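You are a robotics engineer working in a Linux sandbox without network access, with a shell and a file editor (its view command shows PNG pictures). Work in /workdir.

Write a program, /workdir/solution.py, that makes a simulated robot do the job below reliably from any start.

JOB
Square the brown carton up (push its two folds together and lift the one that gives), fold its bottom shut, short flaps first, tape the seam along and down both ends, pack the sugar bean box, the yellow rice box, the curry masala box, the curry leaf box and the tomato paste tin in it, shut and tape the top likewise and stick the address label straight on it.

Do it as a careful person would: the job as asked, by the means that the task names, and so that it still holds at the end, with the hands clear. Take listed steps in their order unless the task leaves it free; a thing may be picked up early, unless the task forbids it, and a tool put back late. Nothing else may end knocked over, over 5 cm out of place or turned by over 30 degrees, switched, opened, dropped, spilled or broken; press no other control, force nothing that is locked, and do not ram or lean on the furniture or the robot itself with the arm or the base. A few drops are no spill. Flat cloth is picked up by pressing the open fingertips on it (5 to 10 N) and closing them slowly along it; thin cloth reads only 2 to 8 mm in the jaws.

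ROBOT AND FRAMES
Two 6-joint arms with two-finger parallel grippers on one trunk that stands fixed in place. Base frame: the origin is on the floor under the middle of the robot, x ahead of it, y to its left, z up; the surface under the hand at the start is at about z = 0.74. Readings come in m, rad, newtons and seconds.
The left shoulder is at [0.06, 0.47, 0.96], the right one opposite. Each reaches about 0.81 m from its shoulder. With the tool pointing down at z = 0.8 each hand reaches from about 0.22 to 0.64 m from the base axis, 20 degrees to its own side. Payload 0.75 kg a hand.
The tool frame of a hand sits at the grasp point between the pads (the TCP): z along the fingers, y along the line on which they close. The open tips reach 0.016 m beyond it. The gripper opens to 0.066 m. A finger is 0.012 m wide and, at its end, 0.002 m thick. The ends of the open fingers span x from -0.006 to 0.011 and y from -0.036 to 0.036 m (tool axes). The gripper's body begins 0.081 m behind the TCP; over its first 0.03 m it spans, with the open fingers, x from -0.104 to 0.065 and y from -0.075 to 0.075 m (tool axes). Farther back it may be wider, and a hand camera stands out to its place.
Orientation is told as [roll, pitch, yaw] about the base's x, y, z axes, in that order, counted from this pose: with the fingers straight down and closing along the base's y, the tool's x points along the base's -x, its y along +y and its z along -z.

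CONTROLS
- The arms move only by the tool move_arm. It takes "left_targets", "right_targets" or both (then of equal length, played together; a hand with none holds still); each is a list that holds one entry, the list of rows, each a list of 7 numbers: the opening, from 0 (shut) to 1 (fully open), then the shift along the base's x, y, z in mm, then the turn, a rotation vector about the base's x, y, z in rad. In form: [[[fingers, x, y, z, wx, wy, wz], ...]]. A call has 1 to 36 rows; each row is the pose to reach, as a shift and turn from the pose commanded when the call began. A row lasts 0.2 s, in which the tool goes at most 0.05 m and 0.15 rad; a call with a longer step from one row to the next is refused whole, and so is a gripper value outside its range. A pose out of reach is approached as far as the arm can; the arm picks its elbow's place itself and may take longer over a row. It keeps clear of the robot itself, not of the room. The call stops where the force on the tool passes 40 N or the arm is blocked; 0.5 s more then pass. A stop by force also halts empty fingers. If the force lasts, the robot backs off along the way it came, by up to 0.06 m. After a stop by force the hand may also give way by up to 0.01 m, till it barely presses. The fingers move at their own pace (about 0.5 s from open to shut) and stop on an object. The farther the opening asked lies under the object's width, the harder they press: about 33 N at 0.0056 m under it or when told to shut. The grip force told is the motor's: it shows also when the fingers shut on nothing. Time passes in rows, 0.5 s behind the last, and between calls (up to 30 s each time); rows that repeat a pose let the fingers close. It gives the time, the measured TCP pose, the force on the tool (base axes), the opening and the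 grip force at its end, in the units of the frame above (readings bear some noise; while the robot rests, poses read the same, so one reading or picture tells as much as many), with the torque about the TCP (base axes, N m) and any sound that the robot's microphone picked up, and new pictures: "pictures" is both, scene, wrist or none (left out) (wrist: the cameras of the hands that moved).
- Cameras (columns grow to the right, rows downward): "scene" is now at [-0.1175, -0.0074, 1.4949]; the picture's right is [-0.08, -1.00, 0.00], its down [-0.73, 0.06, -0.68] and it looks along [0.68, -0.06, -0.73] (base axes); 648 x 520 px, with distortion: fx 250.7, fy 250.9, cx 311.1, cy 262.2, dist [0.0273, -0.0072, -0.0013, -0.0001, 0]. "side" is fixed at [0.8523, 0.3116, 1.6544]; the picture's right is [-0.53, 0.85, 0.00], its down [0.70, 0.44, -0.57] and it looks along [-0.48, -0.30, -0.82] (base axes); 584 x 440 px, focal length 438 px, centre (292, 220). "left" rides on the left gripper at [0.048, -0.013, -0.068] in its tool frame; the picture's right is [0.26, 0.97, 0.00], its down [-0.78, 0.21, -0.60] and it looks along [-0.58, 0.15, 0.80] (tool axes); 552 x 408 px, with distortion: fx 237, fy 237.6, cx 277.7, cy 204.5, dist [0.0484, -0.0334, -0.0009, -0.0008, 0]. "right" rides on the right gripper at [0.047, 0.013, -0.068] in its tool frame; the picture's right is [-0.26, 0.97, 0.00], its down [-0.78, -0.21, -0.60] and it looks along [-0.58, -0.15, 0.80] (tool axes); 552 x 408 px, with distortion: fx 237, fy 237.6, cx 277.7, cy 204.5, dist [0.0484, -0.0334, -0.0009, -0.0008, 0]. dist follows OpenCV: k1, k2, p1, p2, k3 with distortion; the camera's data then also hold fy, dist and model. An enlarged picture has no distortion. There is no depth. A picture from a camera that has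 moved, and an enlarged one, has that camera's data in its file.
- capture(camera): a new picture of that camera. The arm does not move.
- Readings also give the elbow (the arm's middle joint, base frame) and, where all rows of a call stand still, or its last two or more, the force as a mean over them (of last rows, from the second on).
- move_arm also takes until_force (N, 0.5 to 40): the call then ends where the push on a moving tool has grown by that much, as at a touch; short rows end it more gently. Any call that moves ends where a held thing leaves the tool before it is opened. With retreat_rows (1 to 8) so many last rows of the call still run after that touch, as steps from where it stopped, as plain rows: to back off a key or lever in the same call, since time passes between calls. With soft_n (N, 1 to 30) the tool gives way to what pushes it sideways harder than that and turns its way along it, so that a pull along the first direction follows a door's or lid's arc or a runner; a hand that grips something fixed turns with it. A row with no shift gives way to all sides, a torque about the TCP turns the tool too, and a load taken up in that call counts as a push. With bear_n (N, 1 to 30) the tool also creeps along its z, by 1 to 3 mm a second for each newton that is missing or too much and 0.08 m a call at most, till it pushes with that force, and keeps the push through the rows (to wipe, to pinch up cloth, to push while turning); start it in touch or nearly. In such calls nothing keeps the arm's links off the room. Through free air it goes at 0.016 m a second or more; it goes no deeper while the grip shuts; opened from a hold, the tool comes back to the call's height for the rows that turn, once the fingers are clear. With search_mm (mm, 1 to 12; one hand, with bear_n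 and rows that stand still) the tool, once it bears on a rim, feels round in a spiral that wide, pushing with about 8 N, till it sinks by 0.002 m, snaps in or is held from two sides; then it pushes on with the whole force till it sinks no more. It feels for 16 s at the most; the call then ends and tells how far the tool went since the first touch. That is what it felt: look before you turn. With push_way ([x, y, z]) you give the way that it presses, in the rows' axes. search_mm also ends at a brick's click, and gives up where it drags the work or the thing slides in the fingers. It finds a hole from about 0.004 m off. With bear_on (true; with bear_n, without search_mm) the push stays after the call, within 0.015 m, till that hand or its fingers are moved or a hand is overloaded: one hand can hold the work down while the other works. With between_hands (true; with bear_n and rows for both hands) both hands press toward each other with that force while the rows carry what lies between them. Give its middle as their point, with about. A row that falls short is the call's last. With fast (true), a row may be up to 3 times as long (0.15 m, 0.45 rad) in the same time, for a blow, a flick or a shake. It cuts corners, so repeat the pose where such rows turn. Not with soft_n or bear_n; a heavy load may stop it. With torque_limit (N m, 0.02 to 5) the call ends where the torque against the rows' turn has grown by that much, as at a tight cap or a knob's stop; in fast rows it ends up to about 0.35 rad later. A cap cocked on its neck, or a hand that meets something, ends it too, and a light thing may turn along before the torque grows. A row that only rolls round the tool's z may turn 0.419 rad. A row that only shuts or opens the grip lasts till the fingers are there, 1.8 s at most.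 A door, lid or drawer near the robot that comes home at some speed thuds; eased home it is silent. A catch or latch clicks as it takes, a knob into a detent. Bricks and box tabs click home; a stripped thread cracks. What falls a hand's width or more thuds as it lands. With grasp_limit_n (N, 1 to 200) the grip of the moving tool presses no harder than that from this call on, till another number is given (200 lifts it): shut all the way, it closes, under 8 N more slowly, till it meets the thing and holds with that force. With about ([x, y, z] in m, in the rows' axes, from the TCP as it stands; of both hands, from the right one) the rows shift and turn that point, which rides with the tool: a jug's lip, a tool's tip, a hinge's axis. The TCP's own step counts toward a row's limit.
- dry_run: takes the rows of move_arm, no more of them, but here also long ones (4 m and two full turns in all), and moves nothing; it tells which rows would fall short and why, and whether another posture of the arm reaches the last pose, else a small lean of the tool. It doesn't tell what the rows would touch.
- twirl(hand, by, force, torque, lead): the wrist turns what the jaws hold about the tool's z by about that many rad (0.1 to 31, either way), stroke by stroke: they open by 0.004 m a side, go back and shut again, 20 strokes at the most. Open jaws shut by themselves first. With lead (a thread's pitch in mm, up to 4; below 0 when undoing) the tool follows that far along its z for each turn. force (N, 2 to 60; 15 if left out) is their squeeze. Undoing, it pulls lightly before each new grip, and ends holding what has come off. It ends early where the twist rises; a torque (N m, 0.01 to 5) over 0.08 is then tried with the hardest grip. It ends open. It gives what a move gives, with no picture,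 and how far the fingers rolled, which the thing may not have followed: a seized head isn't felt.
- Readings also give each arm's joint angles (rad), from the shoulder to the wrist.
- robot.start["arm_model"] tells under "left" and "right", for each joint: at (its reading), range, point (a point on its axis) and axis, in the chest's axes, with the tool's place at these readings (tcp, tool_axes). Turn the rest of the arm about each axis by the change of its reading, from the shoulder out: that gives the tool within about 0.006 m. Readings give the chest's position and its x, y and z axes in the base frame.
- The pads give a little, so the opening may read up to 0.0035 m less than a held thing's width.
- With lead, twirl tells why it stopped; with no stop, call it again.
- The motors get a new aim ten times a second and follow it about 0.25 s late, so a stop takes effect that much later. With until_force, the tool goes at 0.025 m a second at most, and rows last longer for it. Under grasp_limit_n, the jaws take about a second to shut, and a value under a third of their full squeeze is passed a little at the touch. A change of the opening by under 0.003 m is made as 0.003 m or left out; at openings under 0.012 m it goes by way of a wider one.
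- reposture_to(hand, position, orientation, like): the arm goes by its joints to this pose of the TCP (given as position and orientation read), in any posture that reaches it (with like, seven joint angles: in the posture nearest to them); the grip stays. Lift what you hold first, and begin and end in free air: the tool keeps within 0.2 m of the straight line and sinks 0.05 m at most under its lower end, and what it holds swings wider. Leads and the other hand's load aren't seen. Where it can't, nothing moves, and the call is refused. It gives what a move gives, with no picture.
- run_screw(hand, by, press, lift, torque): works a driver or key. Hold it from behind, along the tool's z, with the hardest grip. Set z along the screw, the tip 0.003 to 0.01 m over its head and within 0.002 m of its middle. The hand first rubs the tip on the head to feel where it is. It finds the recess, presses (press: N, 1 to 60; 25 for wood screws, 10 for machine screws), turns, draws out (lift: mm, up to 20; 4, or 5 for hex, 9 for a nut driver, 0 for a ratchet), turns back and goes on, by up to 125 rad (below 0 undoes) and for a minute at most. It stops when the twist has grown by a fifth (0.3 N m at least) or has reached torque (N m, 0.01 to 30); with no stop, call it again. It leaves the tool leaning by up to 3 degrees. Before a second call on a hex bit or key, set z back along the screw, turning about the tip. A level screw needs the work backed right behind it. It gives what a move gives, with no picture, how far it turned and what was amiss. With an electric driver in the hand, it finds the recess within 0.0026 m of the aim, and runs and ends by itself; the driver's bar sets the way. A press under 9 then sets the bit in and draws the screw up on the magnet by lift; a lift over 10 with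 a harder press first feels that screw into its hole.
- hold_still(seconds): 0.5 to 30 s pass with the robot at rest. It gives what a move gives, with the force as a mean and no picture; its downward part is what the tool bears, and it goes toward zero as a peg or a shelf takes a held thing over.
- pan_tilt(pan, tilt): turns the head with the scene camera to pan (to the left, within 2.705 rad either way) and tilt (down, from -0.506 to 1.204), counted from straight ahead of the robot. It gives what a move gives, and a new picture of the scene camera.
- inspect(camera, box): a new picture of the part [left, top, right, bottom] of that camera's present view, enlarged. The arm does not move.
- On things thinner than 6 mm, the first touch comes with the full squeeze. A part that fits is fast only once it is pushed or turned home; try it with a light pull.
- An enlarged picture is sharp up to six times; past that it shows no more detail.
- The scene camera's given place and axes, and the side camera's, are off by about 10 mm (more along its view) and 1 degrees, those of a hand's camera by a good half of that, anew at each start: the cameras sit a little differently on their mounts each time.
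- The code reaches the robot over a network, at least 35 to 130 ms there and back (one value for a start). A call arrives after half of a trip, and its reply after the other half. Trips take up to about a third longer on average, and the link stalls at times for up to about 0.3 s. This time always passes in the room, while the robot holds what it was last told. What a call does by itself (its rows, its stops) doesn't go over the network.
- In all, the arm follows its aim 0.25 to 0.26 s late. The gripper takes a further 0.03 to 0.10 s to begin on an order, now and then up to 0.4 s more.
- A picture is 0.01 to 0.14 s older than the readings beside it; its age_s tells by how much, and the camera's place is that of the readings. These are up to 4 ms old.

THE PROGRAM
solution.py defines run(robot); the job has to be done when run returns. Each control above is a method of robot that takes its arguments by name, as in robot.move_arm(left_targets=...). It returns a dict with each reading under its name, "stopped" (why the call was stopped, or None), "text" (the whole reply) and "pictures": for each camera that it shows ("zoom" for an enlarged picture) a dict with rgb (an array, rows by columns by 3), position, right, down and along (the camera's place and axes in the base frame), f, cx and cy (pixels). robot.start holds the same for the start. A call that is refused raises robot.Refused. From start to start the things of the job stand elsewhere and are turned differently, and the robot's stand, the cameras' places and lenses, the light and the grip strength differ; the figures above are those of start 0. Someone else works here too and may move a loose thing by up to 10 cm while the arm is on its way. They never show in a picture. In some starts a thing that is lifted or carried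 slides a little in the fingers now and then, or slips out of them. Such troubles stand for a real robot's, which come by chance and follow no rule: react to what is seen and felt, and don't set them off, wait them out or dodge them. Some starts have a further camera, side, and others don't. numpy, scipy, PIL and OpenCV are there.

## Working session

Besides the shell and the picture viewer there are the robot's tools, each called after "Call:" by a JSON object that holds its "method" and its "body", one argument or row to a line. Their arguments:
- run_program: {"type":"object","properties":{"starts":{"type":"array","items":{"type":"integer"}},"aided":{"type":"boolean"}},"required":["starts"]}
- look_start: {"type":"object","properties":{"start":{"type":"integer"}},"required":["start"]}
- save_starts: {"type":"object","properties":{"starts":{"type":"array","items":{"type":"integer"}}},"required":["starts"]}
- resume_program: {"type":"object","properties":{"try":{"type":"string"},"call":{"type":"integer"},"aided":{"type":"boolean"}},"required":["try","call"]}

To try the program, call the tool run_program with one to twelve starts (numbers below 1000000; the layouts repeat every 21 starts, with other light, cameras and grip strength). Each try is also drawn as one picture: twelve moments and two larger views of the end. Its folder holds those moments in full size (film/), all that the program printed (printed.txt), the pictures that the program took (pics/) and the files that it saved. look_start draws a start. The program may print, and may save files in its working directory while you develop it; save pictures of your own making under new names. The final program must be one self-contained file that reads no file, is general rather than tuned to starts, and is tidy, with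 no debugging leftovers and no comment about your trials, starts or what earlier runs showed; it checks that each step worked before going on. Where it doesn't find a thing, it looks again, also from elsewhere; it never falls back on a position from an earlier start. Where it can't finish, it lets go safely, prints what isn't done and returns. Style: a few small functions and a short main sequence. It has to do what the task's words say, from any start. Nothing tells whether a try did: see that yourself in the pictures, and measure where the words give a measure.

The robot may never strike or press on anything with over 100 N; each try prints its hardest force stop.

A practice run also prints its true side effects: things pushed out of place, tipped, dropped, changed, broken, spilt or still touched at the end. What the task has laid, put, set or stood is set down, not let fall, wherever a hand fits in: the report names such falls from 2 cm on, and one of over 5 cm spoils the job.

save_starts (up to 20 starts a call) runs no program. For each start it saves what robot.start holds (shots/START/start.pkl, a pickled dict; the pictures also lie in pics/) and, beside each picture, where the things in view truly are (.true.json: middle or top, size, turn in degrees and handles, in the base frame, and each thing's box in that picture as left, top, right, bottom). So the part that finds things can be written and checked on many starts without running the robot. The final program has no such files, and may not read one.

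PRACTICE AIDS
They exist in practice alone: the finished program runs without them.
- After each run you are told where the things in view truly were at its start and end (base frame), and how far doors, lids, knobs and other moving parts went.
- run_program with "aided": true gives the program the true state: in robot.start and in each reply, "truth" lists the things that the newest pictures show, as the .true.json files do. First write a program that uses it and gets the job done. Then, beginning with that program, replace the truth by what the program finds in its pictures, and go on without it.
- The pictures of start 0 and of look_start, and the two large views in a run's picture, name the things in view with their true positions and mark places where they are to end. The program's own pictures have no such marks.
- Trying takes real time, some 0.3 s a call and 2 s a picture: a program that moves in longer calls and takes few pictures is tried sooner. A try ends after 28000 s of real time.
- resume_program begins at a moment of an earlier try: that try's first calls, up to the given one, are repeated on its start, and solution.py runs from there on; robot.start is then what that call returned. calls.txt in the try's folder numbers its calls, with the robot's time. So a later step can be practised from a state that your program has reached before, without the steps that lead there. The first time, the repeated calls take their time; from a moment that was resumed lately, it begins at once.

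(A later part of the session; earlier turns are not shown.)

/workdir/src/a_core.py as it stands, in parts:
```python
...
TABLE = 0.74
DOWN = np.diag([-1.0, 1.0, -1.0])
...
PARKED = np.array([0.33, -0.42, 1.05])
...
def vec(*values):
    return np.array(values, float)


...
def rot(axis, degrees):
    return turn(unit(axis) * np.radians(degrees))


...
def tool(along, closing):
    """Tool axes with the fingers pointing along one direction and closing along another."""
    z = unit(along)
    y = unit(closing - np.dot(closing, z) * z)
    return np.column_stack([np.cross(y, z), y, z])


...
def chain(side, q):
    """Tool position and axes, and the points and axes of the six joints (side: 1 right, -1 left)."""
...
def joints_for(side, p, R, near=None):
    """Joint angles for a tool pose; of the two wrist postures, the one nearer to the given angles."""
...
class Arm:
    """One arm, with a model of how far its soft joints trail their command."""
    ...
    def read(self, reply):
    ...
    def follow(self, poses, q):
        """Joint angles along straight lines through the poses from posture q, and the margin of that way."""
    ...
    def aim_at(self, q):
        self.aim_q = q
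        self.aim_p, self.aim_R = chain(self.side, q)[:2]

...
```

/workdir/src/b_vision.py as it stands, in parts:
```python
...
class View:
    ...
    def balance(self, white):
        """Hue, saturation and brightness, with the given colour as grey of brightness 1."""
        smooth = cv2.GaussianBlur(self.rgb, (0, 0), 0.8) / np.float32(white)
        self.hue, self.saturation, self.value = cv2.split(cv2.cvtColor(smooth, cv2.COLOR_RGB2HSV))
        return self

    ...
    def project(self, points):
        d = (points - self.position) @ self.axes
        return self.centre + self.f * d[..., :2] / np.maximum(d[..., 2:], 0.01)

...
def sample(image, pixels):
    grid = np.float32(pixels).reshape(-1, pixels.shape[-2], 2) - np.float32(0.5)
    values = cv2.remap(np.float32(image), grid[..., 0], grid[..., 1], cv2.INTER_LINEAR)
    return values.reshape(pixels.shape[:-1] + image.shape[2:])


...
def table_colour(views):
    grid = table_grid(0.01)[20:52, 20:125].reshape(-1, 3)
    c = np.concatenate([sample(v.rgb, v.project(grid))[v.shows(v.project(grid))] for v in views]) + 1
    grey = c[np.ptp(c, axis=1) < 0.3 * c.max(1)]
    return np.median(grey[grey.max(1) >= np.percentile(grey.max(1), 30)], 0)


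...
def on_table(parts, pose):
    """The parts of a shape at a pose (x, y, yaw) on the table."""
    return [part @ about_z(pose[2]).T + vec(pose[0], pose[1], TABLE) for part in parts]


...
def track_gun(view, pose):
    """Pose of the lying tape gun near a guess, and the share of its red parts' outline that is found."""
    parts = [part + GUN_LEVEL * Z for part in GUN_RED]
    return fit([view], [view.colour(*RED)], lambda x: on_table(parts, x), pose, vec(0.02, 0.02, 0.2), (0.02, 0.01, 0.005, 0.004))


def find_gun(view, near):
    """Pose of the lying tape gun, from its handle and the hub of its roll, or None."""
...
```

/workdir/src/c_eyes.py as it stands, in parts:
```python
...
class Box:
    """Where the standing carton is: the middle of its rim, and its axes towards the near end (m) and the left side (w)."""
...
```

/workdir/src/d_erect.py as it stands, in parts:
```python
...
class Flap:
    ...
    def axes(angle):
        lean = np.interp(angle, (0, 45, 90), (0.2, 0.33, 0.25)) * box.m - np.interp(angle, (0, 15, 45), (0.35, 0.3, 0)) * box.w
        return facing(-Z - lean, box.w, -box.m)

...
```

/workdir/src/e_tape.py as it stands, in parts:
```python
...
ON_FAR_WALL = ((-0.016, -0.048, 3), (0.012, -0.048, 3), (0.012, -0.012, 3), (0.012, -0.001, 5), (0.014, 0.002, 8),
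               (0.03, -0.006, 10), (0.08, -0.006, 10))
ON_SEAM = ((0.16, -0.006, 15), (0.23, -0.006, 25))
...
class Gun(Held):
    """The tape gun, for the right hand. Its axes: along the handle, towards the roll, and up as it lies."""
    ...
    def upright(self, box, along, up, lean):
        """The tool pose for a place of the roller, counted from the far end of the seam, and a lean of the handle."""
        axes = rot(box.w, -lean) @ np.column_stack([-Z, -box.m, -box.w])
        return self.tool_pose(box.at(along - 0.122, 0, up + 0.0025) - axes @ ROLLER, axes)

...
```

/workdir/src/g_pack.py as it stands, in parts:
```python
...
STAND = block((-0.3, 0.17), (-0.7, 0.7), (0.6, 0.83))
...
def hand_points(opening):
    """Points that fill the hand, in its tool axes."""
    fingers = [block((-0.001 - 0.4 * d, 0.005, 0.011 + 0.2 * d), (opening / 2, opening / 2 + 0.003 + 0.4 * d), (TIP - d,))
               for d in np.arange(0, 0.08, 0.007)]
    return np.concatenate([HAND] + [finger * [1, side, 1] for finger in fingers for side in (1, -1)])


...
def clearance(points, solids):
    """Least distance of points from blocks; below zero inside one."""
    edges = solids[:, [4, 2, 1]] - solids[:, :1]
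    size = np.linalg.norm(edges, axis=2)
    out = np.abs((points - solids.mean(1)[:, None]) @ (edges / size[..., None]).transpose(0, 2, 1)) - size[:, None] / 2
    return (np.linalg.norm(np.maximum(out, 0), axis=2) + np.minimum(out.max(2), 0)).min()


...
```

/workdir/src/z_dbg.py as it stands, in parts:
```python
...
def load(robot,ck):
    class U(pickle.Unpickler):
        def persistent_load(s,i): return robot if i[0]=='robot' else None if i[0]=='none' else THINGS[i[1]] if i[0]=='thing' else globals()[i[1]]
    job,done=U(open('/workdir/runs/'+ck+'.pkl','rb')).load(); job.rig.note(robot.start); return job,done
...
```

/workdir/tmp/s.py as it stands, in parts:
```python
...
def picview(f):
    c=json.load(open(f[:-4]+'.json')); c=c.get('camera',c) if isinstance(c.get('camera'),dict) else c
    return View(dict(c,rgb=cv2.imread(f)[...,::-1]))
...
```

```bash
cd /workdir && cat > tmp/g1.py <<'E'
exec(open('tmp/s.py').read())
v=picview('runs/070_start1/pics/068_zoom.png'); v.balance(table_colour([picview('runs/070_start1/pics/000_scene.png')]))
pose=find_gun(v,vec(.42,-.36,TABLE)); print(pose)
s=picview('runs/070_start1/pics/000_side.png'); s.balance(table_colour([s])); ps=track_gun(s,pose); print(ps)
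ims=[]
for view,p in ((v,pose),(s,ps[0])):
  for z in (.029,.054):
    W=.0004; d,e=np.meshgrid(np.arange(.04,.28,W),np.arange(.1,-.08,-W))
    P=on_table([np.stack([d,e,0*d+z],-1)],p)[0]
    im=np.clip(sample(view.rgb,view.project(P))*1.6,0,255).astype(np.uint8)[...,::-1].copy()
    px=lambda a,b:(int((a-.04)/W),int((.1-b)/W))
    cv2.circle(im,px(.232,-.036),int(.0125/W),(0,255,0),1); cv2.circle(im,px(.124,.027),int(.055/W),(0,255,0),1); cv2.circle(im,px(.221,-.01),3,(255,0,255),-1)
    for a,c in ((50,(0,255,255)),(60,(255,255,0))):
        a=np.radians(a); m=vec(-np.sin(a),-np.cos(a)); z_=vec(-np.cos(a),np.sin(a)); c0=vec(.232,-.036)-.0125*m
        cv2.line(im,px(*c0),px(*(c0+.068*z_)),c,1)
    ims.append(im)
cv2.imwrite('tmp/m.png',np.vstack([np.hstack(ims[:2]),np.hstack(ims[2:])]))
E
python3 tmp/g1.py
```

```text
NoneTraceback (most recent call last):
  File "/workdir/tmp/g1.py", line 4, in <module>
    s=picview('runs/070_start1/pics/000_side.png'); s.balance(table_colour([s])); ps=track_gun(s,pose); print(ps)
                                                                                     ~~~~~~~~~^^^^^^^^
  File "<string>", line 763, in track_gun
  File "<string>", line 578, in fit
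TypeError: __main__.vec() argument after * must be an iterable, not NoneType
```

View /workdir/tmp/m.png

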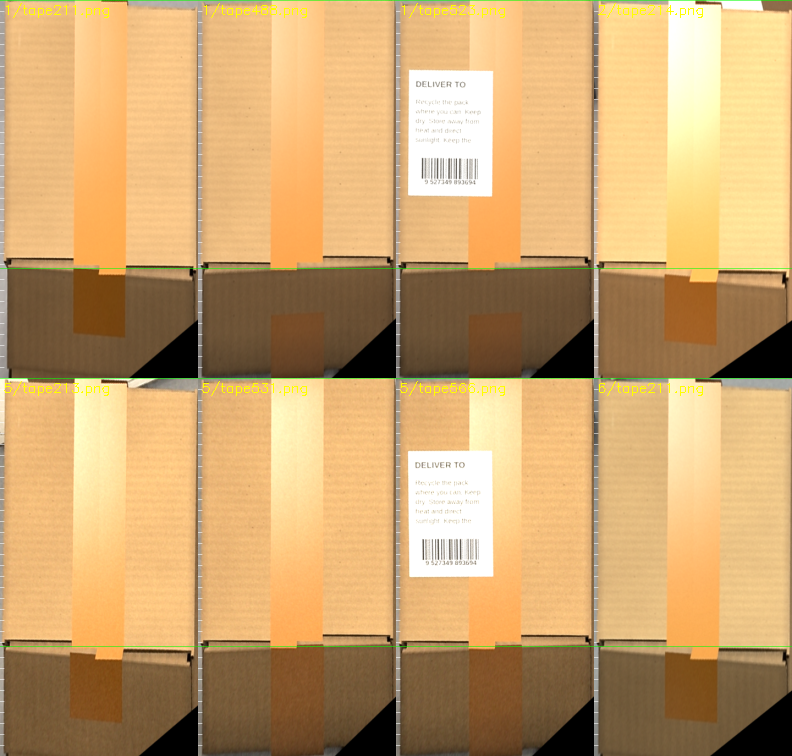

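```bash
cd /workdir && python3 - <<'E'
import re
s=open('tmp/g1.py').read()
s=s.replace("""v=picview('runs/070_start1/pics/068_zoom.png'); v.balance(table_colour([picview('runs/070_start1/pics/000_scene.png')]))
pose=find_gun(v,vec(.42,-.36,TABLE)); print(pose)""","""white=table_colour([picview('runs/070_start1/pics/000_scene.png')])
best=(0,)
for f in sorted(glob.glob('runs/070_start1/pics/0[6-7]*_zoom.png')):
    v=picview(f).balance(white); p,sup=track_gun(v,vec(.383,-.313,.16))
    if sup>.7 and v.f>best[0]: best=(v.f,v,p,f)
_,v,pose,f=best; print(f,pose)""")
open('tmp/g1.py','w').write(s)
E
rm tmp/m.png; python3 tmp/g1.py
```

```text
Traceback (most recent call last):
  File "/workdir/tmp/g1.py", line 7, in <module>
    _,v,pose,f=best; print(f,pose)
    ^^^^^^^^^^
ValueError: not enough values to unpack (expected 4, got 1)
```

View /workdir/tmp/m.png

```text
The path /workdir/tmp/m.png does not exist. Please provide a valid path.
```

```bash
cd /workdir && python3 - <<'E'
exec(open('tmp/s.py').read())
print(open('runs/070_start1/pics/068_zoom.json').read()[:600])
white=table_colour([picview('runs/070_start1/pics/000_scene.png')]); print(white)
for f in sorted(glob.glob('runs/070_start1/pics/0[6-7]*_zoom.png'))[:8]:
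    v=picview(f).balance(white); print(f,v.f,v.rgb.shape,v.project(vec(.383,-.313,.77)),track_gun(v,vec(.383,-.313,.16)))
E
```

```text
{"position": [-0.1187, 0.01, 1.4935], "right": [0.1129, -0.9936, 0.0], "down": [-0.7391, -0.084, -0.6683], "along": [0.664, 0.0754, -0.7439], "f": 1298.8, "cx": 585.8, "cy": 338.7, "age_s": 0.053}
[128.999 124.158 120.973]
runs/070_start1/pics/064_zoom.png 571.7 (520, 648, 3) [510.256 256.49 ] (array([ 0.371, -0.307,  0.239]), np.float64(0.046875))
runs/070_start1/pics/065_zoom.png 984.0 (520, 648, 3) [749.554 296.862] (array([ 0.383, -0.308,  0.215]), np.float64(0.03333333333333333))
runs/070_start1/pics/066_zoom.png 984.6 (520, 648, 3) [317.921 251.361] (array([ 0.367, -0.298,  0.137]), np.float64(0.06451612903225806))
runs/070_start1/pics/068_zoom.png 1298.8 (520, 648, 3) [1164.787  553.137] (array([ 0.383, -0.313,  0.16 ]), np.float64(0.0))
runs/070_start1/pics/069_zoom.png 1454.7 (520, 648, 3) [1470.985  229.776] (array([ 0.383, -0.313,  0.16 ]), np.float64(0.0))
runs/070_start1/pics/070_zoom.png 1454.7 (520, 648, 3) [1470.985  229.776] (array([ 0.383, -0.313,  0.16 ]), np.float64(0.0))
runs/070_start1/pics/071_zoom.png 1454.7 (520, 648, 3) [1470.985  229.776] (array([ 0.383, -0.313,  0.16 ]), np.float64(0.0))
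runs/070_start1/pics/072_zoom.png 1454.7 (520, 648, 3) [1470.985  229.776] (array([ 0.383, -0.313,  0.16 ]), np.float64(0.0))
```

```bash
cd /workdir && python3 - <<'E'
import re
s=open('tmp/g1.py').read()
a=s.index('best=(0,)'); b=s.index("s=picview(")
s=s[:a]+"v=picview('runs/070_start1/pics/066_zoom.png').balance(white); pose=find_gun(v,vec(.42,-.36,TABLE)); print(pose)\n"+s[b:]
s=s.replace("ps=track_gun(s,pose); print(ps)","ps=(find_gun(s,vec(.42,-.36,TABLE)),); print(ps)")
open('tmp/g1.py','w').write(s)
E
python3 tmp/g1.py
```

```text
[ 0.352 -0.291  0.178]
(None,)Traceback (most recent call last):
  File "/workdir/tmp/g1.py", line 9, in <module>
    P=on_table([np.stack([d,e,0*d+z],-1)],p)[0]
      ~~~~~~~~^^^^^^^^^^^^^^^^^^^^^^^^^^^^^^
  File "<string>", line 623, in on_table
TypeError: 'NoneType' object is not subscriptable
```

View /workdir/tmp/m.png

```text
The path /workdir/tmp/m.png does not exist. Please provide a valid path.
```

```bash
cd /workdir && cat > tmp/g1.py <<'E'
exec(open('tmp/s.py').read())
ims=[]
# hand-camera and side views of the lying gun from several starts, rectified in the gun frame
cands=[]
for n in range(20):
    for f in glob.glob(f'shots/{n}/pics/*_side.png'):
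        s=picview(f); s.balance(table_colour([s])); G=pickle.load(open('tmp/guns.pkl','rb'))[n]
        p=find_gun(s,vec(*G[:2],TABLE))
        if p is not None: cands.append((n,s,p))
white=table_colour([picview('runs/070_start1/pics/000_scene.png')])
v=picview('runs/070_start1/pics/066_zoom.png').balance(white); cands=[(1,v,find_gun(v,vec(.42,-.36,TABLE)))]+cands
print([c[0] for c in cands])
for n,view,p in cands[:4]:
    z=.04
    W=.0004; d,e=np.meshgrid(np.arange(.04,.28,W),np.arange(.1,-.08,-W))
    P=on_table([np.stack([d,e,0*d+z],-1)],p)[0]
    im=np.clip(sample(view.rgb,view.project(P))*1.6,0,255).astype(np.uint8)[...,::-1].copy()
    px=lambda a,b:(int((a-.04)/W),int((.1-b)/W))
    cv2.circle(im,px(.232,-.036),int(.0125/W),(0,255,0),1); cv2.circle(im,px(.124,.027),int(.055/W),(0,255,0),1); cv2.circle(im,px(.221,-.01),3,(255,0,255),-1)
    for a,c in ((50,(0,255,255)),(60,(255,255,0))):
        a=np.radians(a); m=vec(-np.sin(a),-np.cos(a)); z_=vec(-np.cos(a),np.sin(a)); c0=vec(.232,-.036)-.0125*m
        cv2.line(im,px(*c0),px(*(c0+.068*z_)),c,1)
    ims.append(im)
while len(ims)<4: ims.append(ims[0]*0)
cv2.imwrite('tmp/m.png',np.vstack([np.hstack(ims[:2]),np.hstack(ims[2:])]))
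E
python3 tmp/g1.py
```

```text
[1, 0, 2, 3, 5, 6, 9, 11, 13, 14, 17, 18, 19]
```

View /workdir/tmp/m.png

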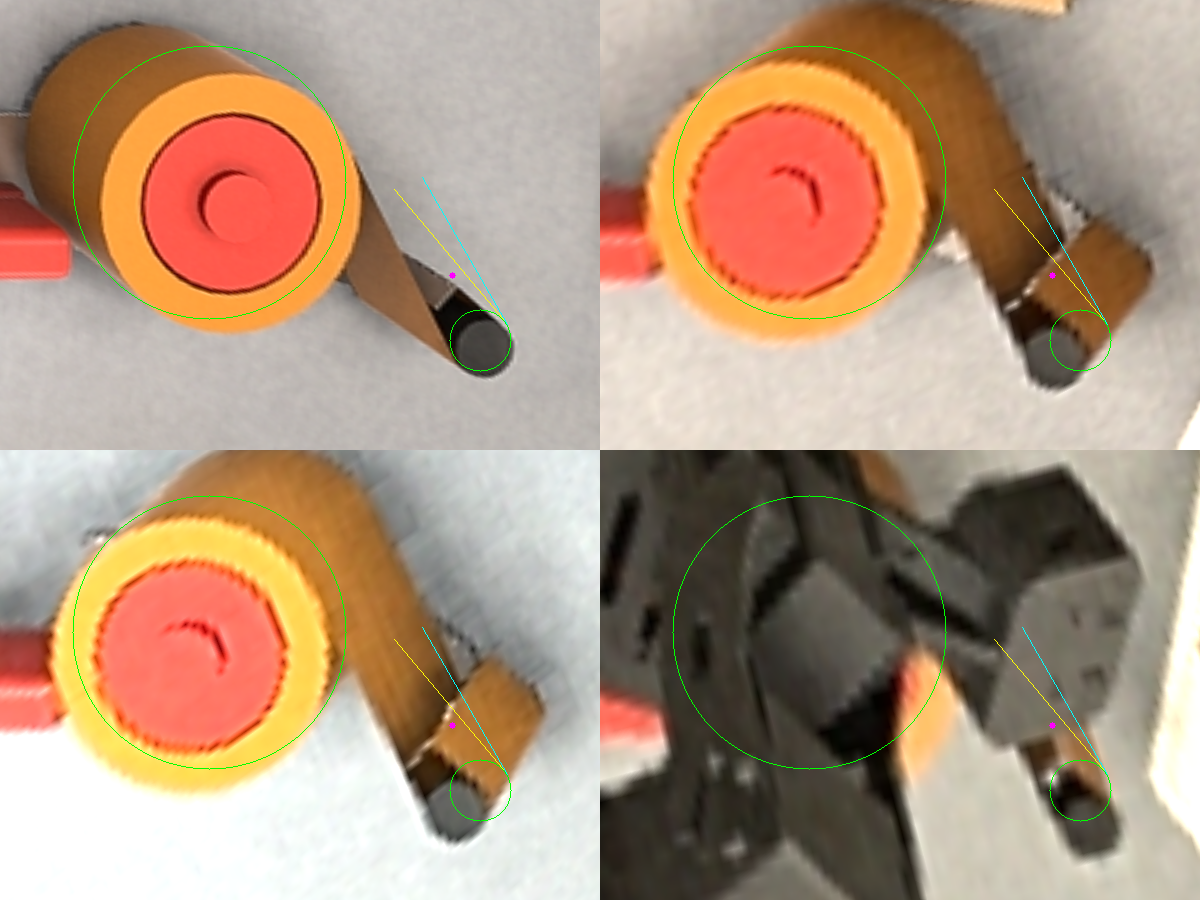

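```bash
cd /workdir && cat >> tmp/s.py <<'E'
def fake_arm(side,q=None):
    a=Arm('right' if side>0 else 'left',side); a.q=joints_for(side,PARKED*[1,side,1],DOWN) if q is None else q; a.aim_at(a.q); a.p,a.R=a.aim_p,a.aim_R; return a
def fake_gun():
    g=Gun.__new__(Gun); g.arm=fake_arm(1); g.axes=tool(rot(Y,-44)@-Z,-Y).T; g.origin=g.axes@vec(-.04,0,.006); g.origin,g.axes=rot(Y,-5)@g.origin,rot(Y,-5)@g.axes; return g
E
cat > tmp/g2.py <<'E'
exec(open('tmp/s.py').read())
g=fake_gun(); a=g.arm
for name,box in (('bottom',Box(vec(.355,-.044,np.radians(160)),.186)),('top',Box(vec(.39,-.034,np.radians(159)),.1025))):
    p,R=g.upright(box,-.04,-.048,3); q=joints_for(1,vec(p[0]-.05,p[1]-.17,max(p[2]+.04,1.08)),R)
    q=a.follow([g.upright(box,*pt) for pt in ((-.04,-.048,3),)+ON_FAR_WALL+ON_SEAM],q)[0][-1]
    for lean in (50,56,60,64,70):
        pts=[(.23,-.006,lean),(.27,-.004,lean),(.231,-.02,lean),(.231,-.068,lean),(.29,-.055,lean)]
        way,m=a.follow([g.upright(box,*pt) for pt in pts],q); p,R=g.upright(box,*pts[3]); H=p+hand_points(.022)@R.T
        print(name,lean,round(m,2),way[3].round(2),p,'low',H[:,2].min().round(3),'wrist',chain(1,way[3])[2][3],'stand',clearance(H,STAND[None]).round(3))
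E
python3 tmp/g2.py
```

```text
bottom 50 0.45 [ 1.74  0.35  1.61 -1.18  1.11  0.71] [0.139 0.044 1.011] low 0.973 wrist [-0.014 -0.04   1.108] stand 0.143
bottom 56 0.45 [ 1.79  0.42  1.58 -1.25  1.19  0.74] [0.125 0.049 0.998] low 0.952 wrist [-0.037 -0.031  1.082] stand 0.122
bottom 60 0.45 [ 1.82  0.48  1.57 -1.3   1.24  0.75] [0.116 0.052 0.988] low 0.938 wrist [-0.051 -0.026  1.063] stand 0.108
bottom 64 0.44 [ 1.84  0.53  1.55 -1.34  1.28  0.76] [0.108 0.055 0.977] low 0.923 wrist [-0.064 -0.021  1.043] stand 0.093
bottom 70 0.44 [ 1.87  0.61  1.52 -1.4   1.35  0.76] [0.098 0.059 0.96 ] low 0.9 wrist [-0.08  -0.015  1.012] stand 0.07
top 50 0.42 [ 1.66  0.51  1.65 -1.31  0.99  0.91] [0.176 0.058 0.928] low 0.89 wrist [ 0.021 -0.023  1.025] stand 0.06
top 56 0.42 [ 1.71  0.59  1.61 -1.37  1.08  0.93] [0.162 0.063 0.914] low 0.869 wrist [-0.002 -0.014  0.999] stand 0.039
top 60 0.43 [ 1.73  0.65  1.57 -1.4   1.14  0.93] [0.153 0.067 0.904] low 0.854 wrist [-0.016 -0.009  0.98 ] stand 0.024
top 64 0.41 [ 1.76  0.71  1.54 -1.43  1.2   0.93] [0.145 0.07  0.894] low 0.839 wrist [-0.028 -0.004  0.96 ] stand 0.009
top 70 0.35 [ 1.79  0.8   1.48 -1.47  1.28  0.92] [0.135 0.074 0.876] low 0.816 wrist [-0.045  0.002  0.928] stand -0.014
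```

```bash
cd /workdir && wc -l src/*.py && cat src/a_core.py
```

```text
  437 src/a_core.py
  344 src/b_vision.py
  176 src/c_eyes.py
  253 src/d_erect.py
  182 src/e_tape.py
   74 src/f_turn.py
  205 src/g_pack.py
  133 src/h_label.py
   28 src/i_main.py
   94 src/z_dbg.py
 1926 total
"""Erect a carton, tape its bottom, pack it, tape its top and label it."""
import contextlib
import copy
import itertools
import re

import cv2
import numpy as np
from scipy.spatial.transform import Rotation

X, Y, Z = np.eye(3)
TABLE = 0.74
DOWN = np.diag([-1.0, 1.0, -1.0])
TIP, JAWS = 0.0165, 0.066
ROW_TIME = 0.2
PARKED = np.array([0.33, -0.42, 1.05])
NO_LOAD = (0.0, np.zeros(3))
JOINT_LIMITS = np.array([[-3.05, 3.05], [-1.81, 1.22], [0.04, 3.10], [-3.05, 3.05], [-1.83, 2.19], [-3.05, 3.05]])
JOINT_STIFFNESS = np.array([250.0, 270.0, 250.0, 80.0, 120.0, 60.0])


class Failed(Exception):
    """A step of the job could not be done."""


# ---------------------------------------------------------------- geometry

def vec(*values):
    return np.array(values, float)


def norm(v):
    return float(np.linalg.norm(v))


def unit(v):
    return np.asarray(v, float) / np.linalg.norm(v)


def turn(rotation_vector):
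    return Rotation.from_rotvec(rotation_vector).as_matrix()


def rot(axis, degrees):
    return turn(unit(axis) * np.radians(degrees))


def rotvec(R):
    return Rotation.from_matrix(R).as_rotvec()


def tool(along, closing):
    """Tool axes with the fingers pointing along one direction and closing along another."""
    z = unit(along)
    y = unit(closing - np.dot(closing, z) * z)
    return np.column_stack([np.cross(y, z), y, z])


def facing(along, closing, side=Z):
    """Of the two tool postures for these directions, the one with the hand's wide side (its -x) towards the given side."""
    return min((tool(along, s * closing) for s in (1, -1)), key=lambda R: R[:, 0] @ side)


def by_tip(tip, R, x=0.005):
    """The tool pose that puts the fingertips at a point; x picks a place across their 12 mm."""
    return tip - R @ vec(x, 0, TIP), R


def between(a, b, share):
    return a[0] + share * (b[0] - a[0]), turn(share * rotvec(b[1] @ a[1].T)) @ a[1]


def apart(a, b, metres, radians):
    """The distance of two poses, counted in steps of the given size."""
    return max(norm(b[0] - a[0]) / metres, norm(rotvec(b[1] @ a[1].T)) / radians)


def heading(yaw):
    return vec(np.cos(yaw), np.sin(yaw), 0)


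def about_y(a):
    c, s = np.cos(a), np.sin(a)
    return np.array([[c, 0, s], [0, 1, 0], [-s, 0, c]])


def about_z(a):
    c, s = np.cos(a), np.sin(a)
    return np.array([[c, -s, 0], [s, c, 0], [0, 0, 1]])


def wrap(a, period=2 * np.pi):
    return (a + period / 2) % period - period / 2


# ---------------------------------------------------------------- arms

def chain(side, q):
    """Tool position and axes, and the points and axes of the six joints (side: 1 right, -1 left)."""
    shoulder = vec(0.06, -0.47 * side, 0.96)
    upper = about_z(side * q[0]) @ about_y(q[1])
    elbow = shoulder + upper @ vec(0.0595, 0, 0.3)
    fore = upper @ about_y(q[2])
    wrist = elbow + 0.3 * fore[:, 2]
    hand = fore @ about_z(side * q[3]) @ about_y(q[4])
    points = np.array([shoulder, shoulder, elbow, wrist, wrist, wrist])
    axes = np.array([side * Z, upper[:, 1], upper[:, 1], side * fore[:, 2], hand[:, 1], side * hand[:, 2]])
    return wrist + 0.1998 * hand[:, 2], hand @ about_z(side * q[5]), points, axes


def joints_for(side, p, R, near=None):
    """Joint angles for a tool pose; of the two wrist postures, the one nearer to the given angles."""
    d = p - 0.1998 * R[:, 2] - vec(0.06, -0.47 * side, 0.96)
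    upper, offset = np.hypot(0.0595, 0.3), np.arctan2(0.0595, 0.3)
    waist = np.arctan2(d[1], d[0])
    bend = np.arccos(np.clip((d @ d - upper ** 2 - 0.09) / (0.6 * upper), -1, 1))
    lean = np.arctan2(np.hypot(d[0], d[1]), d[2]) - np.arctan2(0.3 * np.sin(bend), upper + 0.3 * np.cos(bend))
    M = (about_z(waist) @ about_y(lean + bend)).T @ R
    options = [vec(side * waist, lean - offset, bend + offset, side * np.arctan2(f * M[1, 2], f * M[0, 2]),
                   f * np.arccos(np.clip(M[2, 2], -1, 1)), side * np.arctan2(f * M[2, 1], -f * M[2, 0]))
               for f in (1, -1)]
    if near is None:
        return options[0]
    return min((near + wrap(q - near) for q in options), key=lambda q: norm(q - near))


class Arm:
    """One arm, with a model of how far its soft joints trail their command."""

    def __init__(self, name, side):
        self.name, self.side = name, side
        self.grip = 1.0
        self.offset = np.zeros(6)
        self.way = np.zeros(6)
        self.trim = np.zeros(6)
        self.load = NO_LOAD
        self.friction = vec(0.003, 0.018, 0.0075, 0.002, 0.003, 0.003)
        self.sag = vec(0, 0.0031, 0.0012, 0.012, 0.006, 0)
        self.doubt = [np.diag([(0.4 * f) ** 2, (0.3 * s) ** 2]) for f, s in zip(self.friction, self.sag)]

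    def read(self, reply):
        n = self.name
        self.read_p = vec(*reply[n + '_position'])
        self.read_R = Rotation.from_euler('xyz', reply[n + '_orientation']).as_matrix() @ DOWN
        coarse = np.delete(vec(*reply[n + '_joint angles']), 2)
        fine = joints_for(self.side, self.read_p, self.read_R, coarse)
        self.q = (fine if np.abs(fine - coarse).max() < 0.008 else coarse) + self.offset
        self.p, self.R = chain(self.side, self.q)[:2]
        self.force = vec(*reply[n + '_contact_force'])
        self.width = reply[n + '_gripper_width']

    def rezero(self, offset):
        change, self.offset = offset - self.offset, offset
        self.q = self.q + change
        self.p, self.R = chain(self.side, self.q)[:2]
        self.aim_at(self.aim_q + change)

    def margin(self, q):
        """How far (rad) a posture is from joint limits and from a stretched elbow."""
        q = q - self.offset
        return min((q - JOINT_LIMITS[:, 0]).min(), (JOINT_LIMITS[:, 1] - q).min(), q[2] - 0.35)

    def follow(self, poses, q):
        """Joint angles along straight lines through the poses from posture q, and the margin of that way."""
        way, worst = [], self.margin(q)
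        for pose in poses:
            start = chain(self.side, q)[:2]
            count = int(apart(start, pose, 0.03, 0.12)) + 1
            for t in np.arange(1, count + 1) / count:
                last, q = q, joints_for(self.side, *between(start, pose, t), q)
                worst = min(worst, self.margin(q), max(0.6 - np.abs(q - last).max(), 0.03))
            way.append(q)
        return way, worst

    def posture(self, poses, allowed=lambda q: True):
        """The wrist posture at the first pose from which all the poses are best reached, and its margin."""
        q = joints_for(self.side, *poses[0])
        options = [q, wrap(q * [1, 1, 1, 1, -1, 1] + [0, 0, 0, np.pi, 0, np.pi])]
        margins = [self.follow(poses, q)[1] if allowed(q) else -1 for q in options]
        best = int(np.argmax([min(m, 0.3) - 0.01 * np.abs(q[[3, 5]]).sum() for m, q in zip(margins, options)]))
        return options[best], margins[best]

    def terms(self, q, way):
        """Per joint: friction term, own weight's torque, and the give under what the hand carries."""
        p, R, points, axes = chain(self.side, q)

        def torque(weight, at):
            return np.einsum('ij,ij->i', axes, np.cross(at - points, weight * Z))

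        own = (torque(3.9, points[2]) * [1, 1, 0, 0, 0, 0]
               + torque(9.8, (points[2] + points[3]) / 2) * [1, 1, 1, 0, 0, 0] + torque(8.8, p - 0.12 * R[:, 2]))
        carried = torque(self.load[0], p + R @ self.load[1])
        drag = way * vec(1, 0.62 + 0.06 * abs(own[1] + carried[1]), 1, 1, 1, 1)
        return drag, own, carried / JOINT_STIFFNESS

    def lead(self, q, way):
        """How far the command has to lie beyond the joint angles wanted."""
        drag, own, give = self.terms(q, way)
        return self.friction * drag + self.sag * own + give

    def command(self, q, way):
        return chain(self.side, q - self.offset + self.lead(q, way) + self.trim)[:2]

    def observed_lead(self):
        return joints_for(self.side, *self.sent, self.q) + self.offset - self.q

    def learn(self, moved):
        """Refine the joint model after a move through free air."""
        miss = self.observed_lead() - self.lead(self.q, self.way)
        drag, own, _ = self.terms(self.q, self.way)
        for i in np.flatnonzero(moved & (np.abs(miss) < 0.025)):
            h = vec(drag[i], own[i])
            gain = self.doubt[i] @ h / (h @ self.doubt[i] @ h + 0.003 ** 2)
            self.friction[i] += gain[0] * miss[i]
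            self.sag[i] += gain[1] * miss[i]
            self.doubt[i] = self.doubt[i] - np.outer(gain, h @ self.doubt[i])

    def aim_at(self, q):
        self.aim_q = q
        self.aim_p, self.aim_R = chain(self.side, q)[:2]

    def lag(self, way):
        """How far the arm is held back in a direction; it presses with about 1.2 N for each millimetre."""
        return (self.aim_p - self.p) @ way

    def holds(self, thickness):
        return self.grip == 0 and abs(self.width - thickness) < min(0.6 * thickness, 0.008)

    def resume_from_reading(self):
        """After a stop the command is not told; take it from where the arm rests."""
        self.way, self.trim = np.zeros(6), np.zeros(6)
        self.aim_at(self.q)
        self.sent = self.command(self.q, self.way)


def lay_rows(paths, speed, spin):
    """Cut each arm's waypoints (position, axes, grip; None keeps a value) into rows of joint angles and grip."""
    now = {a: (a.aim_p, a.aim_R, a.grip, a.aim_q) for a in paths}
    rows = {a: [] for a in paths}
    for k in range(max(map(len, paths.values()))):
        goal, count = {}, 1.0
        for a, path in paths.items():
            given = tuple(path[min(k, len(path) - 1)]) + (None, None)
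            goal[a] = tuple(old if new is None else new for new, old in zip(given[:3], now[a]))
            count = max(count, apart(now[a], goal[a], speed * ROW_TIME, spin * ROW_TIME))
        count = int(np.ceil(count - 1e-6))
        for a in paths:
            q = now[a][3]
            for t in np.arange(1, count + 1) / count:
                q = joints_for(a.side, *between(now[a], goal[a], t), q)
                rows[a].append((q, goal[a][2]))
            now[a] = (*goal[a], q)
    return rows


def next_call(rows):
    """The commands of one call, in steps that the robot accepts: (poses, their row, how many rows are done by then)."""
    now, steps = {a: a.sent for a in rows[0]}, []
    for k, row in enumerate(rows):
        goal = {a: a.command(q, way) for a, (q, _, way) in row.items()}
        count = int(max(apart(now[a], goal[a], 0.049, 0.148) for a in row)) + 1
        steps += [({a: between(now[a], goal[a], n / count) for a in row}, row, k + n // count) for n in range(1, count + 1)]
        now = goal
    return steps[:int(np.ceil(len(steps) / np.ceil(len(steps) / 36)))]


class Rig:
    """The robot: both arms and the cameras."""

    def __init__(self, robot):
        self.robot = robot
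        self.left, self.right = Arm('left', -1), Arm('right', 1)
        self.arms = (self.left, self.right)
        self.sounds = ''
        self.note(robot.start)
        for arm in self.arms:
            arm.resume_from_reading()

    def note(self, reply):
        if 'left_position' in reply:
            for arm in self.arms:
                arm.read(reply)
        self.sounds += ' '.join(re.findall(r'heard: .*', reply['text']))
        return reply

    def call(self, name, **arguments):
        return self.note(getattr(self.robot, name)(**arguments))

    def assume(self, arm, q):
        """Go to a posture through free air, by an absolute pose, so that the command is known exactly."""
        try:
            self.reposture(arm, q)
        except self.robot.Refused:
            raised = joints_for(arm.side, PARKED * [1, arm.side, 1], DOWN)[:3]
            for goal in (np.r_[raised, arm.aim_q[3:]], np.r_[raised, q[3:]], q):
                self.sweep(arm, goal)

    def reposture(self, arm, q):
        arm.way, arm.trim = np.zeros(6), np.zeros(6)
        p, R = arm.command(q, arm.way)
        self.call('reposture_to', hand=arm.name, position=p.tolist(), like=np.insert(q, 2, 0).tolist(),
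                  orientation=Rotation.from_matrix(R @ DOWN).as_euler('xyz').tolist())
        arm.sent = (p, R)
        arm.aim_at(q)

    def park(self, *arms):
        for arm in arms or self.arms:
            if not self.parked(arm):
                self.assume(arm, joints_for(arm.side, PARKED * [1, arm.side, 1], DOWN))

    def parked(self, arm):
        return apart((arm.aim_p, arm.aim_R), (PARKED * [1, arm.side, 1], DOWN), 0.001, 0.01) < 1

    def play(self, rows, **options):
        """Send each arm's rows of (joint angles, grip, friction way); go on after a row that falls a little short."""
        rows = [dict(zip(rows, row)) for row in zip(*rows.values())]
        while rows:
            steps = next_call(rows)
            targets = {a.name + '_targets': [[[float(row[a][1]), *(1000 * (poses[a][0] - a.sent[0])).tolist(),
                                               *rotvec(poses[a][1] @ a.sent[1].T).tolist()] for poses, row, _ in steps]]
                       for a in rows[0]}
            reply = self.call('move_arm', **targets, **options)
            short = re.findall(r'(left|right) hand out of reach.*?row (\d+).*?short by ([\d.]+) m', reply['text'])
            poses, row, done = steps[min((int(n) for _, n, _ in short), default=len(steps)) - 1]
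            for a, (q, a.grip, a.way) in row.items():
                a.sent = a.command(a.q, a.way) if any(name == a.name for name, _, _ in short) else poses[a]
                a.aim_at(joints_for(a.side, *chain(a.side, q)[:2], a.q))
            if reply['stopped'] or any(float(metres) > 0.035 for _, _, metres in short):
                for a in row:
                    a.resume_from_reading()
                raise Failed(reply['stopped'] or 'a pose was out of reach')
            rows = rows[max(done, 1) if short else done:]

    def move(self, paths, speed=0.2, spin=0.7, hold=0, free=False, **options):
        """Move the arms through their waypoints together; free says that they touch nothing at the end."""
        rows, travel = {}, {}
        for arm, laid in lay_rows(paths, speed, spin).items():
            q0, way, run = arm.aim_q, arm.way, np.zeros(6)
            rows[arm] = []
            for q, grip in laid + laid[-1:] * hold:
                step = q - q0
                run = np.where(step * run < 0, step, run + step)
                q0, way = q, np.clip(way + step / 0.0015, -1, 1)
                rows[arm].append((q, grip, way))
            travel[arm] = np.abs(run) > 0.03
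            if free:
                arm.trim = np.zeros(6)
        self.play(rows, **options)
        if free:
            for arm in paths:
                arm.learn(travel[arm])

    def sweep(self, arm, q):
        """Go straight by the joints, which may take the wrist through its stretched posture."""
        change = q - arm.aim_q
        count = int(np.abs(change * [2, 2, 2, 1, 1, 1]).max() / 0.1) + 1
        arm.trim = np.zeros(6)
        self.play({arm: [(q - k / count * change, arm.grip, np.sign(change)) for k in reversed(range(count))]})
        if norm(arm.q - q) > 0.3:
            raise Failed(f'the {arm.name} arm did not reach its posture')

    def go(self, arm, p=None, R=None, grip=None, **options):
        self.move({arm: [(p, R, grip)]}, **options)

    def shift(self, arm, d, **options):
        self.go(arm, arm.aim_p + d, **options)

    def glide(self, arm, p, R, like=None):
        """Through free air: straight where the wrist allows it, else by the joints."""
        (q,), margin = arm.follow([(p, R)], arm.aim_q)
        if margin > 0.05 and (like is None or norm(q - like) < 0.1):
            self.go(arm, p, R, speed=0.25, free=True)
        else:
            self.assume(arm, arm.posture([(p, R)])[0] if like is None else like)

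    def reach(self, arm, poses, grip=None, height=1.08):
        """Travel above everything to the first of the poses, in a posture that suits them all."""
        p, R = poses[0]
        above = vec(p[0], p[1], max(height, p[2]))
        q, margin = arm.posture(poses)
        if margin < 0:
            raise Failed(f'the {arm.name} hand cannot reach {np.round(p, 2)}')
        if arm.aim_p[2] < height - 0.01:
            self.glide(arm, vec(arm.aim_p[0], arm.aim_p[1], height), arm.aim_R)
        if grip is not None and grip != arm.grip:
            self.go(arm, grip=grip)
        high = joints_for(arm.side, above, R, q)
        self.glide(arm, above, R, high if arm.margin(high) > 0.05 else None)
        self.glide(arm, p, R, q)

    def settle(self, *arms, within=0.0015, tries=2):
        """In free air, take out what is left of the joints' lag."""
        for _ in range(tries):
            rows = {}
            for a in arms:
                if norm(a.aim_p - a.p) > within or norm(rotvec(a.aim_R @ a.R.T)) > 8 * within:
                    error = a.aim_q - a.q
                    way = np.where(np.abs(error) > 0.0015, np.sign(error), a.way)
                    seen = a.observed_lead() - a.lead(a.q, a.way)
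                    a.trim = np.where(way * a.way > 0, seen, 0.3 * seen).clip(-0.03, 0.03)
                    rows[a] = [(a.aim_q, a.grip, way)] * 2
            if rows:
                self.play(rows)

    def pinch(self, ways, thickness):
        """Bring the open fingers along their ways, shut them, and check that they hold something so thick."""
        self.move(ways, speed=0.06, free=True)
        self.settle(*ways)
        self.move({arm: [(None, None, 0)] for arm in ways}, hold=4)
        self.show('pinch', *ways)  #D
        if not all(arm.holds(thickness) for arm in ways):
            raise Failed('the fingers missed what they were to grip')

    def withdraw(self, *arms):
        """Let go, draw the hands back and up, and park them."""
        arms = [arm for arm in arms or self.arms if not self.parked(arm)]
        for arm in arms:
            self.go(arm, grip=min(arm.width / JAWS + 0.3, 1), hold=2, grasp_limit_n=200)
            arm.load = NO_LOAD
        for arm in arms:
            for way in (-0.05 * arm.aim_R[:, 2], 0.05 * Z, 0.05 * Z, 0.05 * Z):
                if arm.aim_p[2] < 1.07 and arm.follow([(arm.aim_p + way, arm.aim_R)], arm.aim_q)[1] > 0.03:
                    with contextlib.suppress(Failed):
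                        self.shift(arm, way, speed=0.08)
        for arm in arms:
            self.park(arm)

    def retry(self, step, *arms, tries=3):
        """Do a step; if it fails, withdraw the arms and begin it anew."""
        for left in reversed(range(tries)):
            try:
                return step()
            except (Failed, self.robot.Refused) as trouble:
                self.trouble(trouble)  #D
                if not left:
                    raise Failed(trouble) from None
                self.withdraw(*arms)
```

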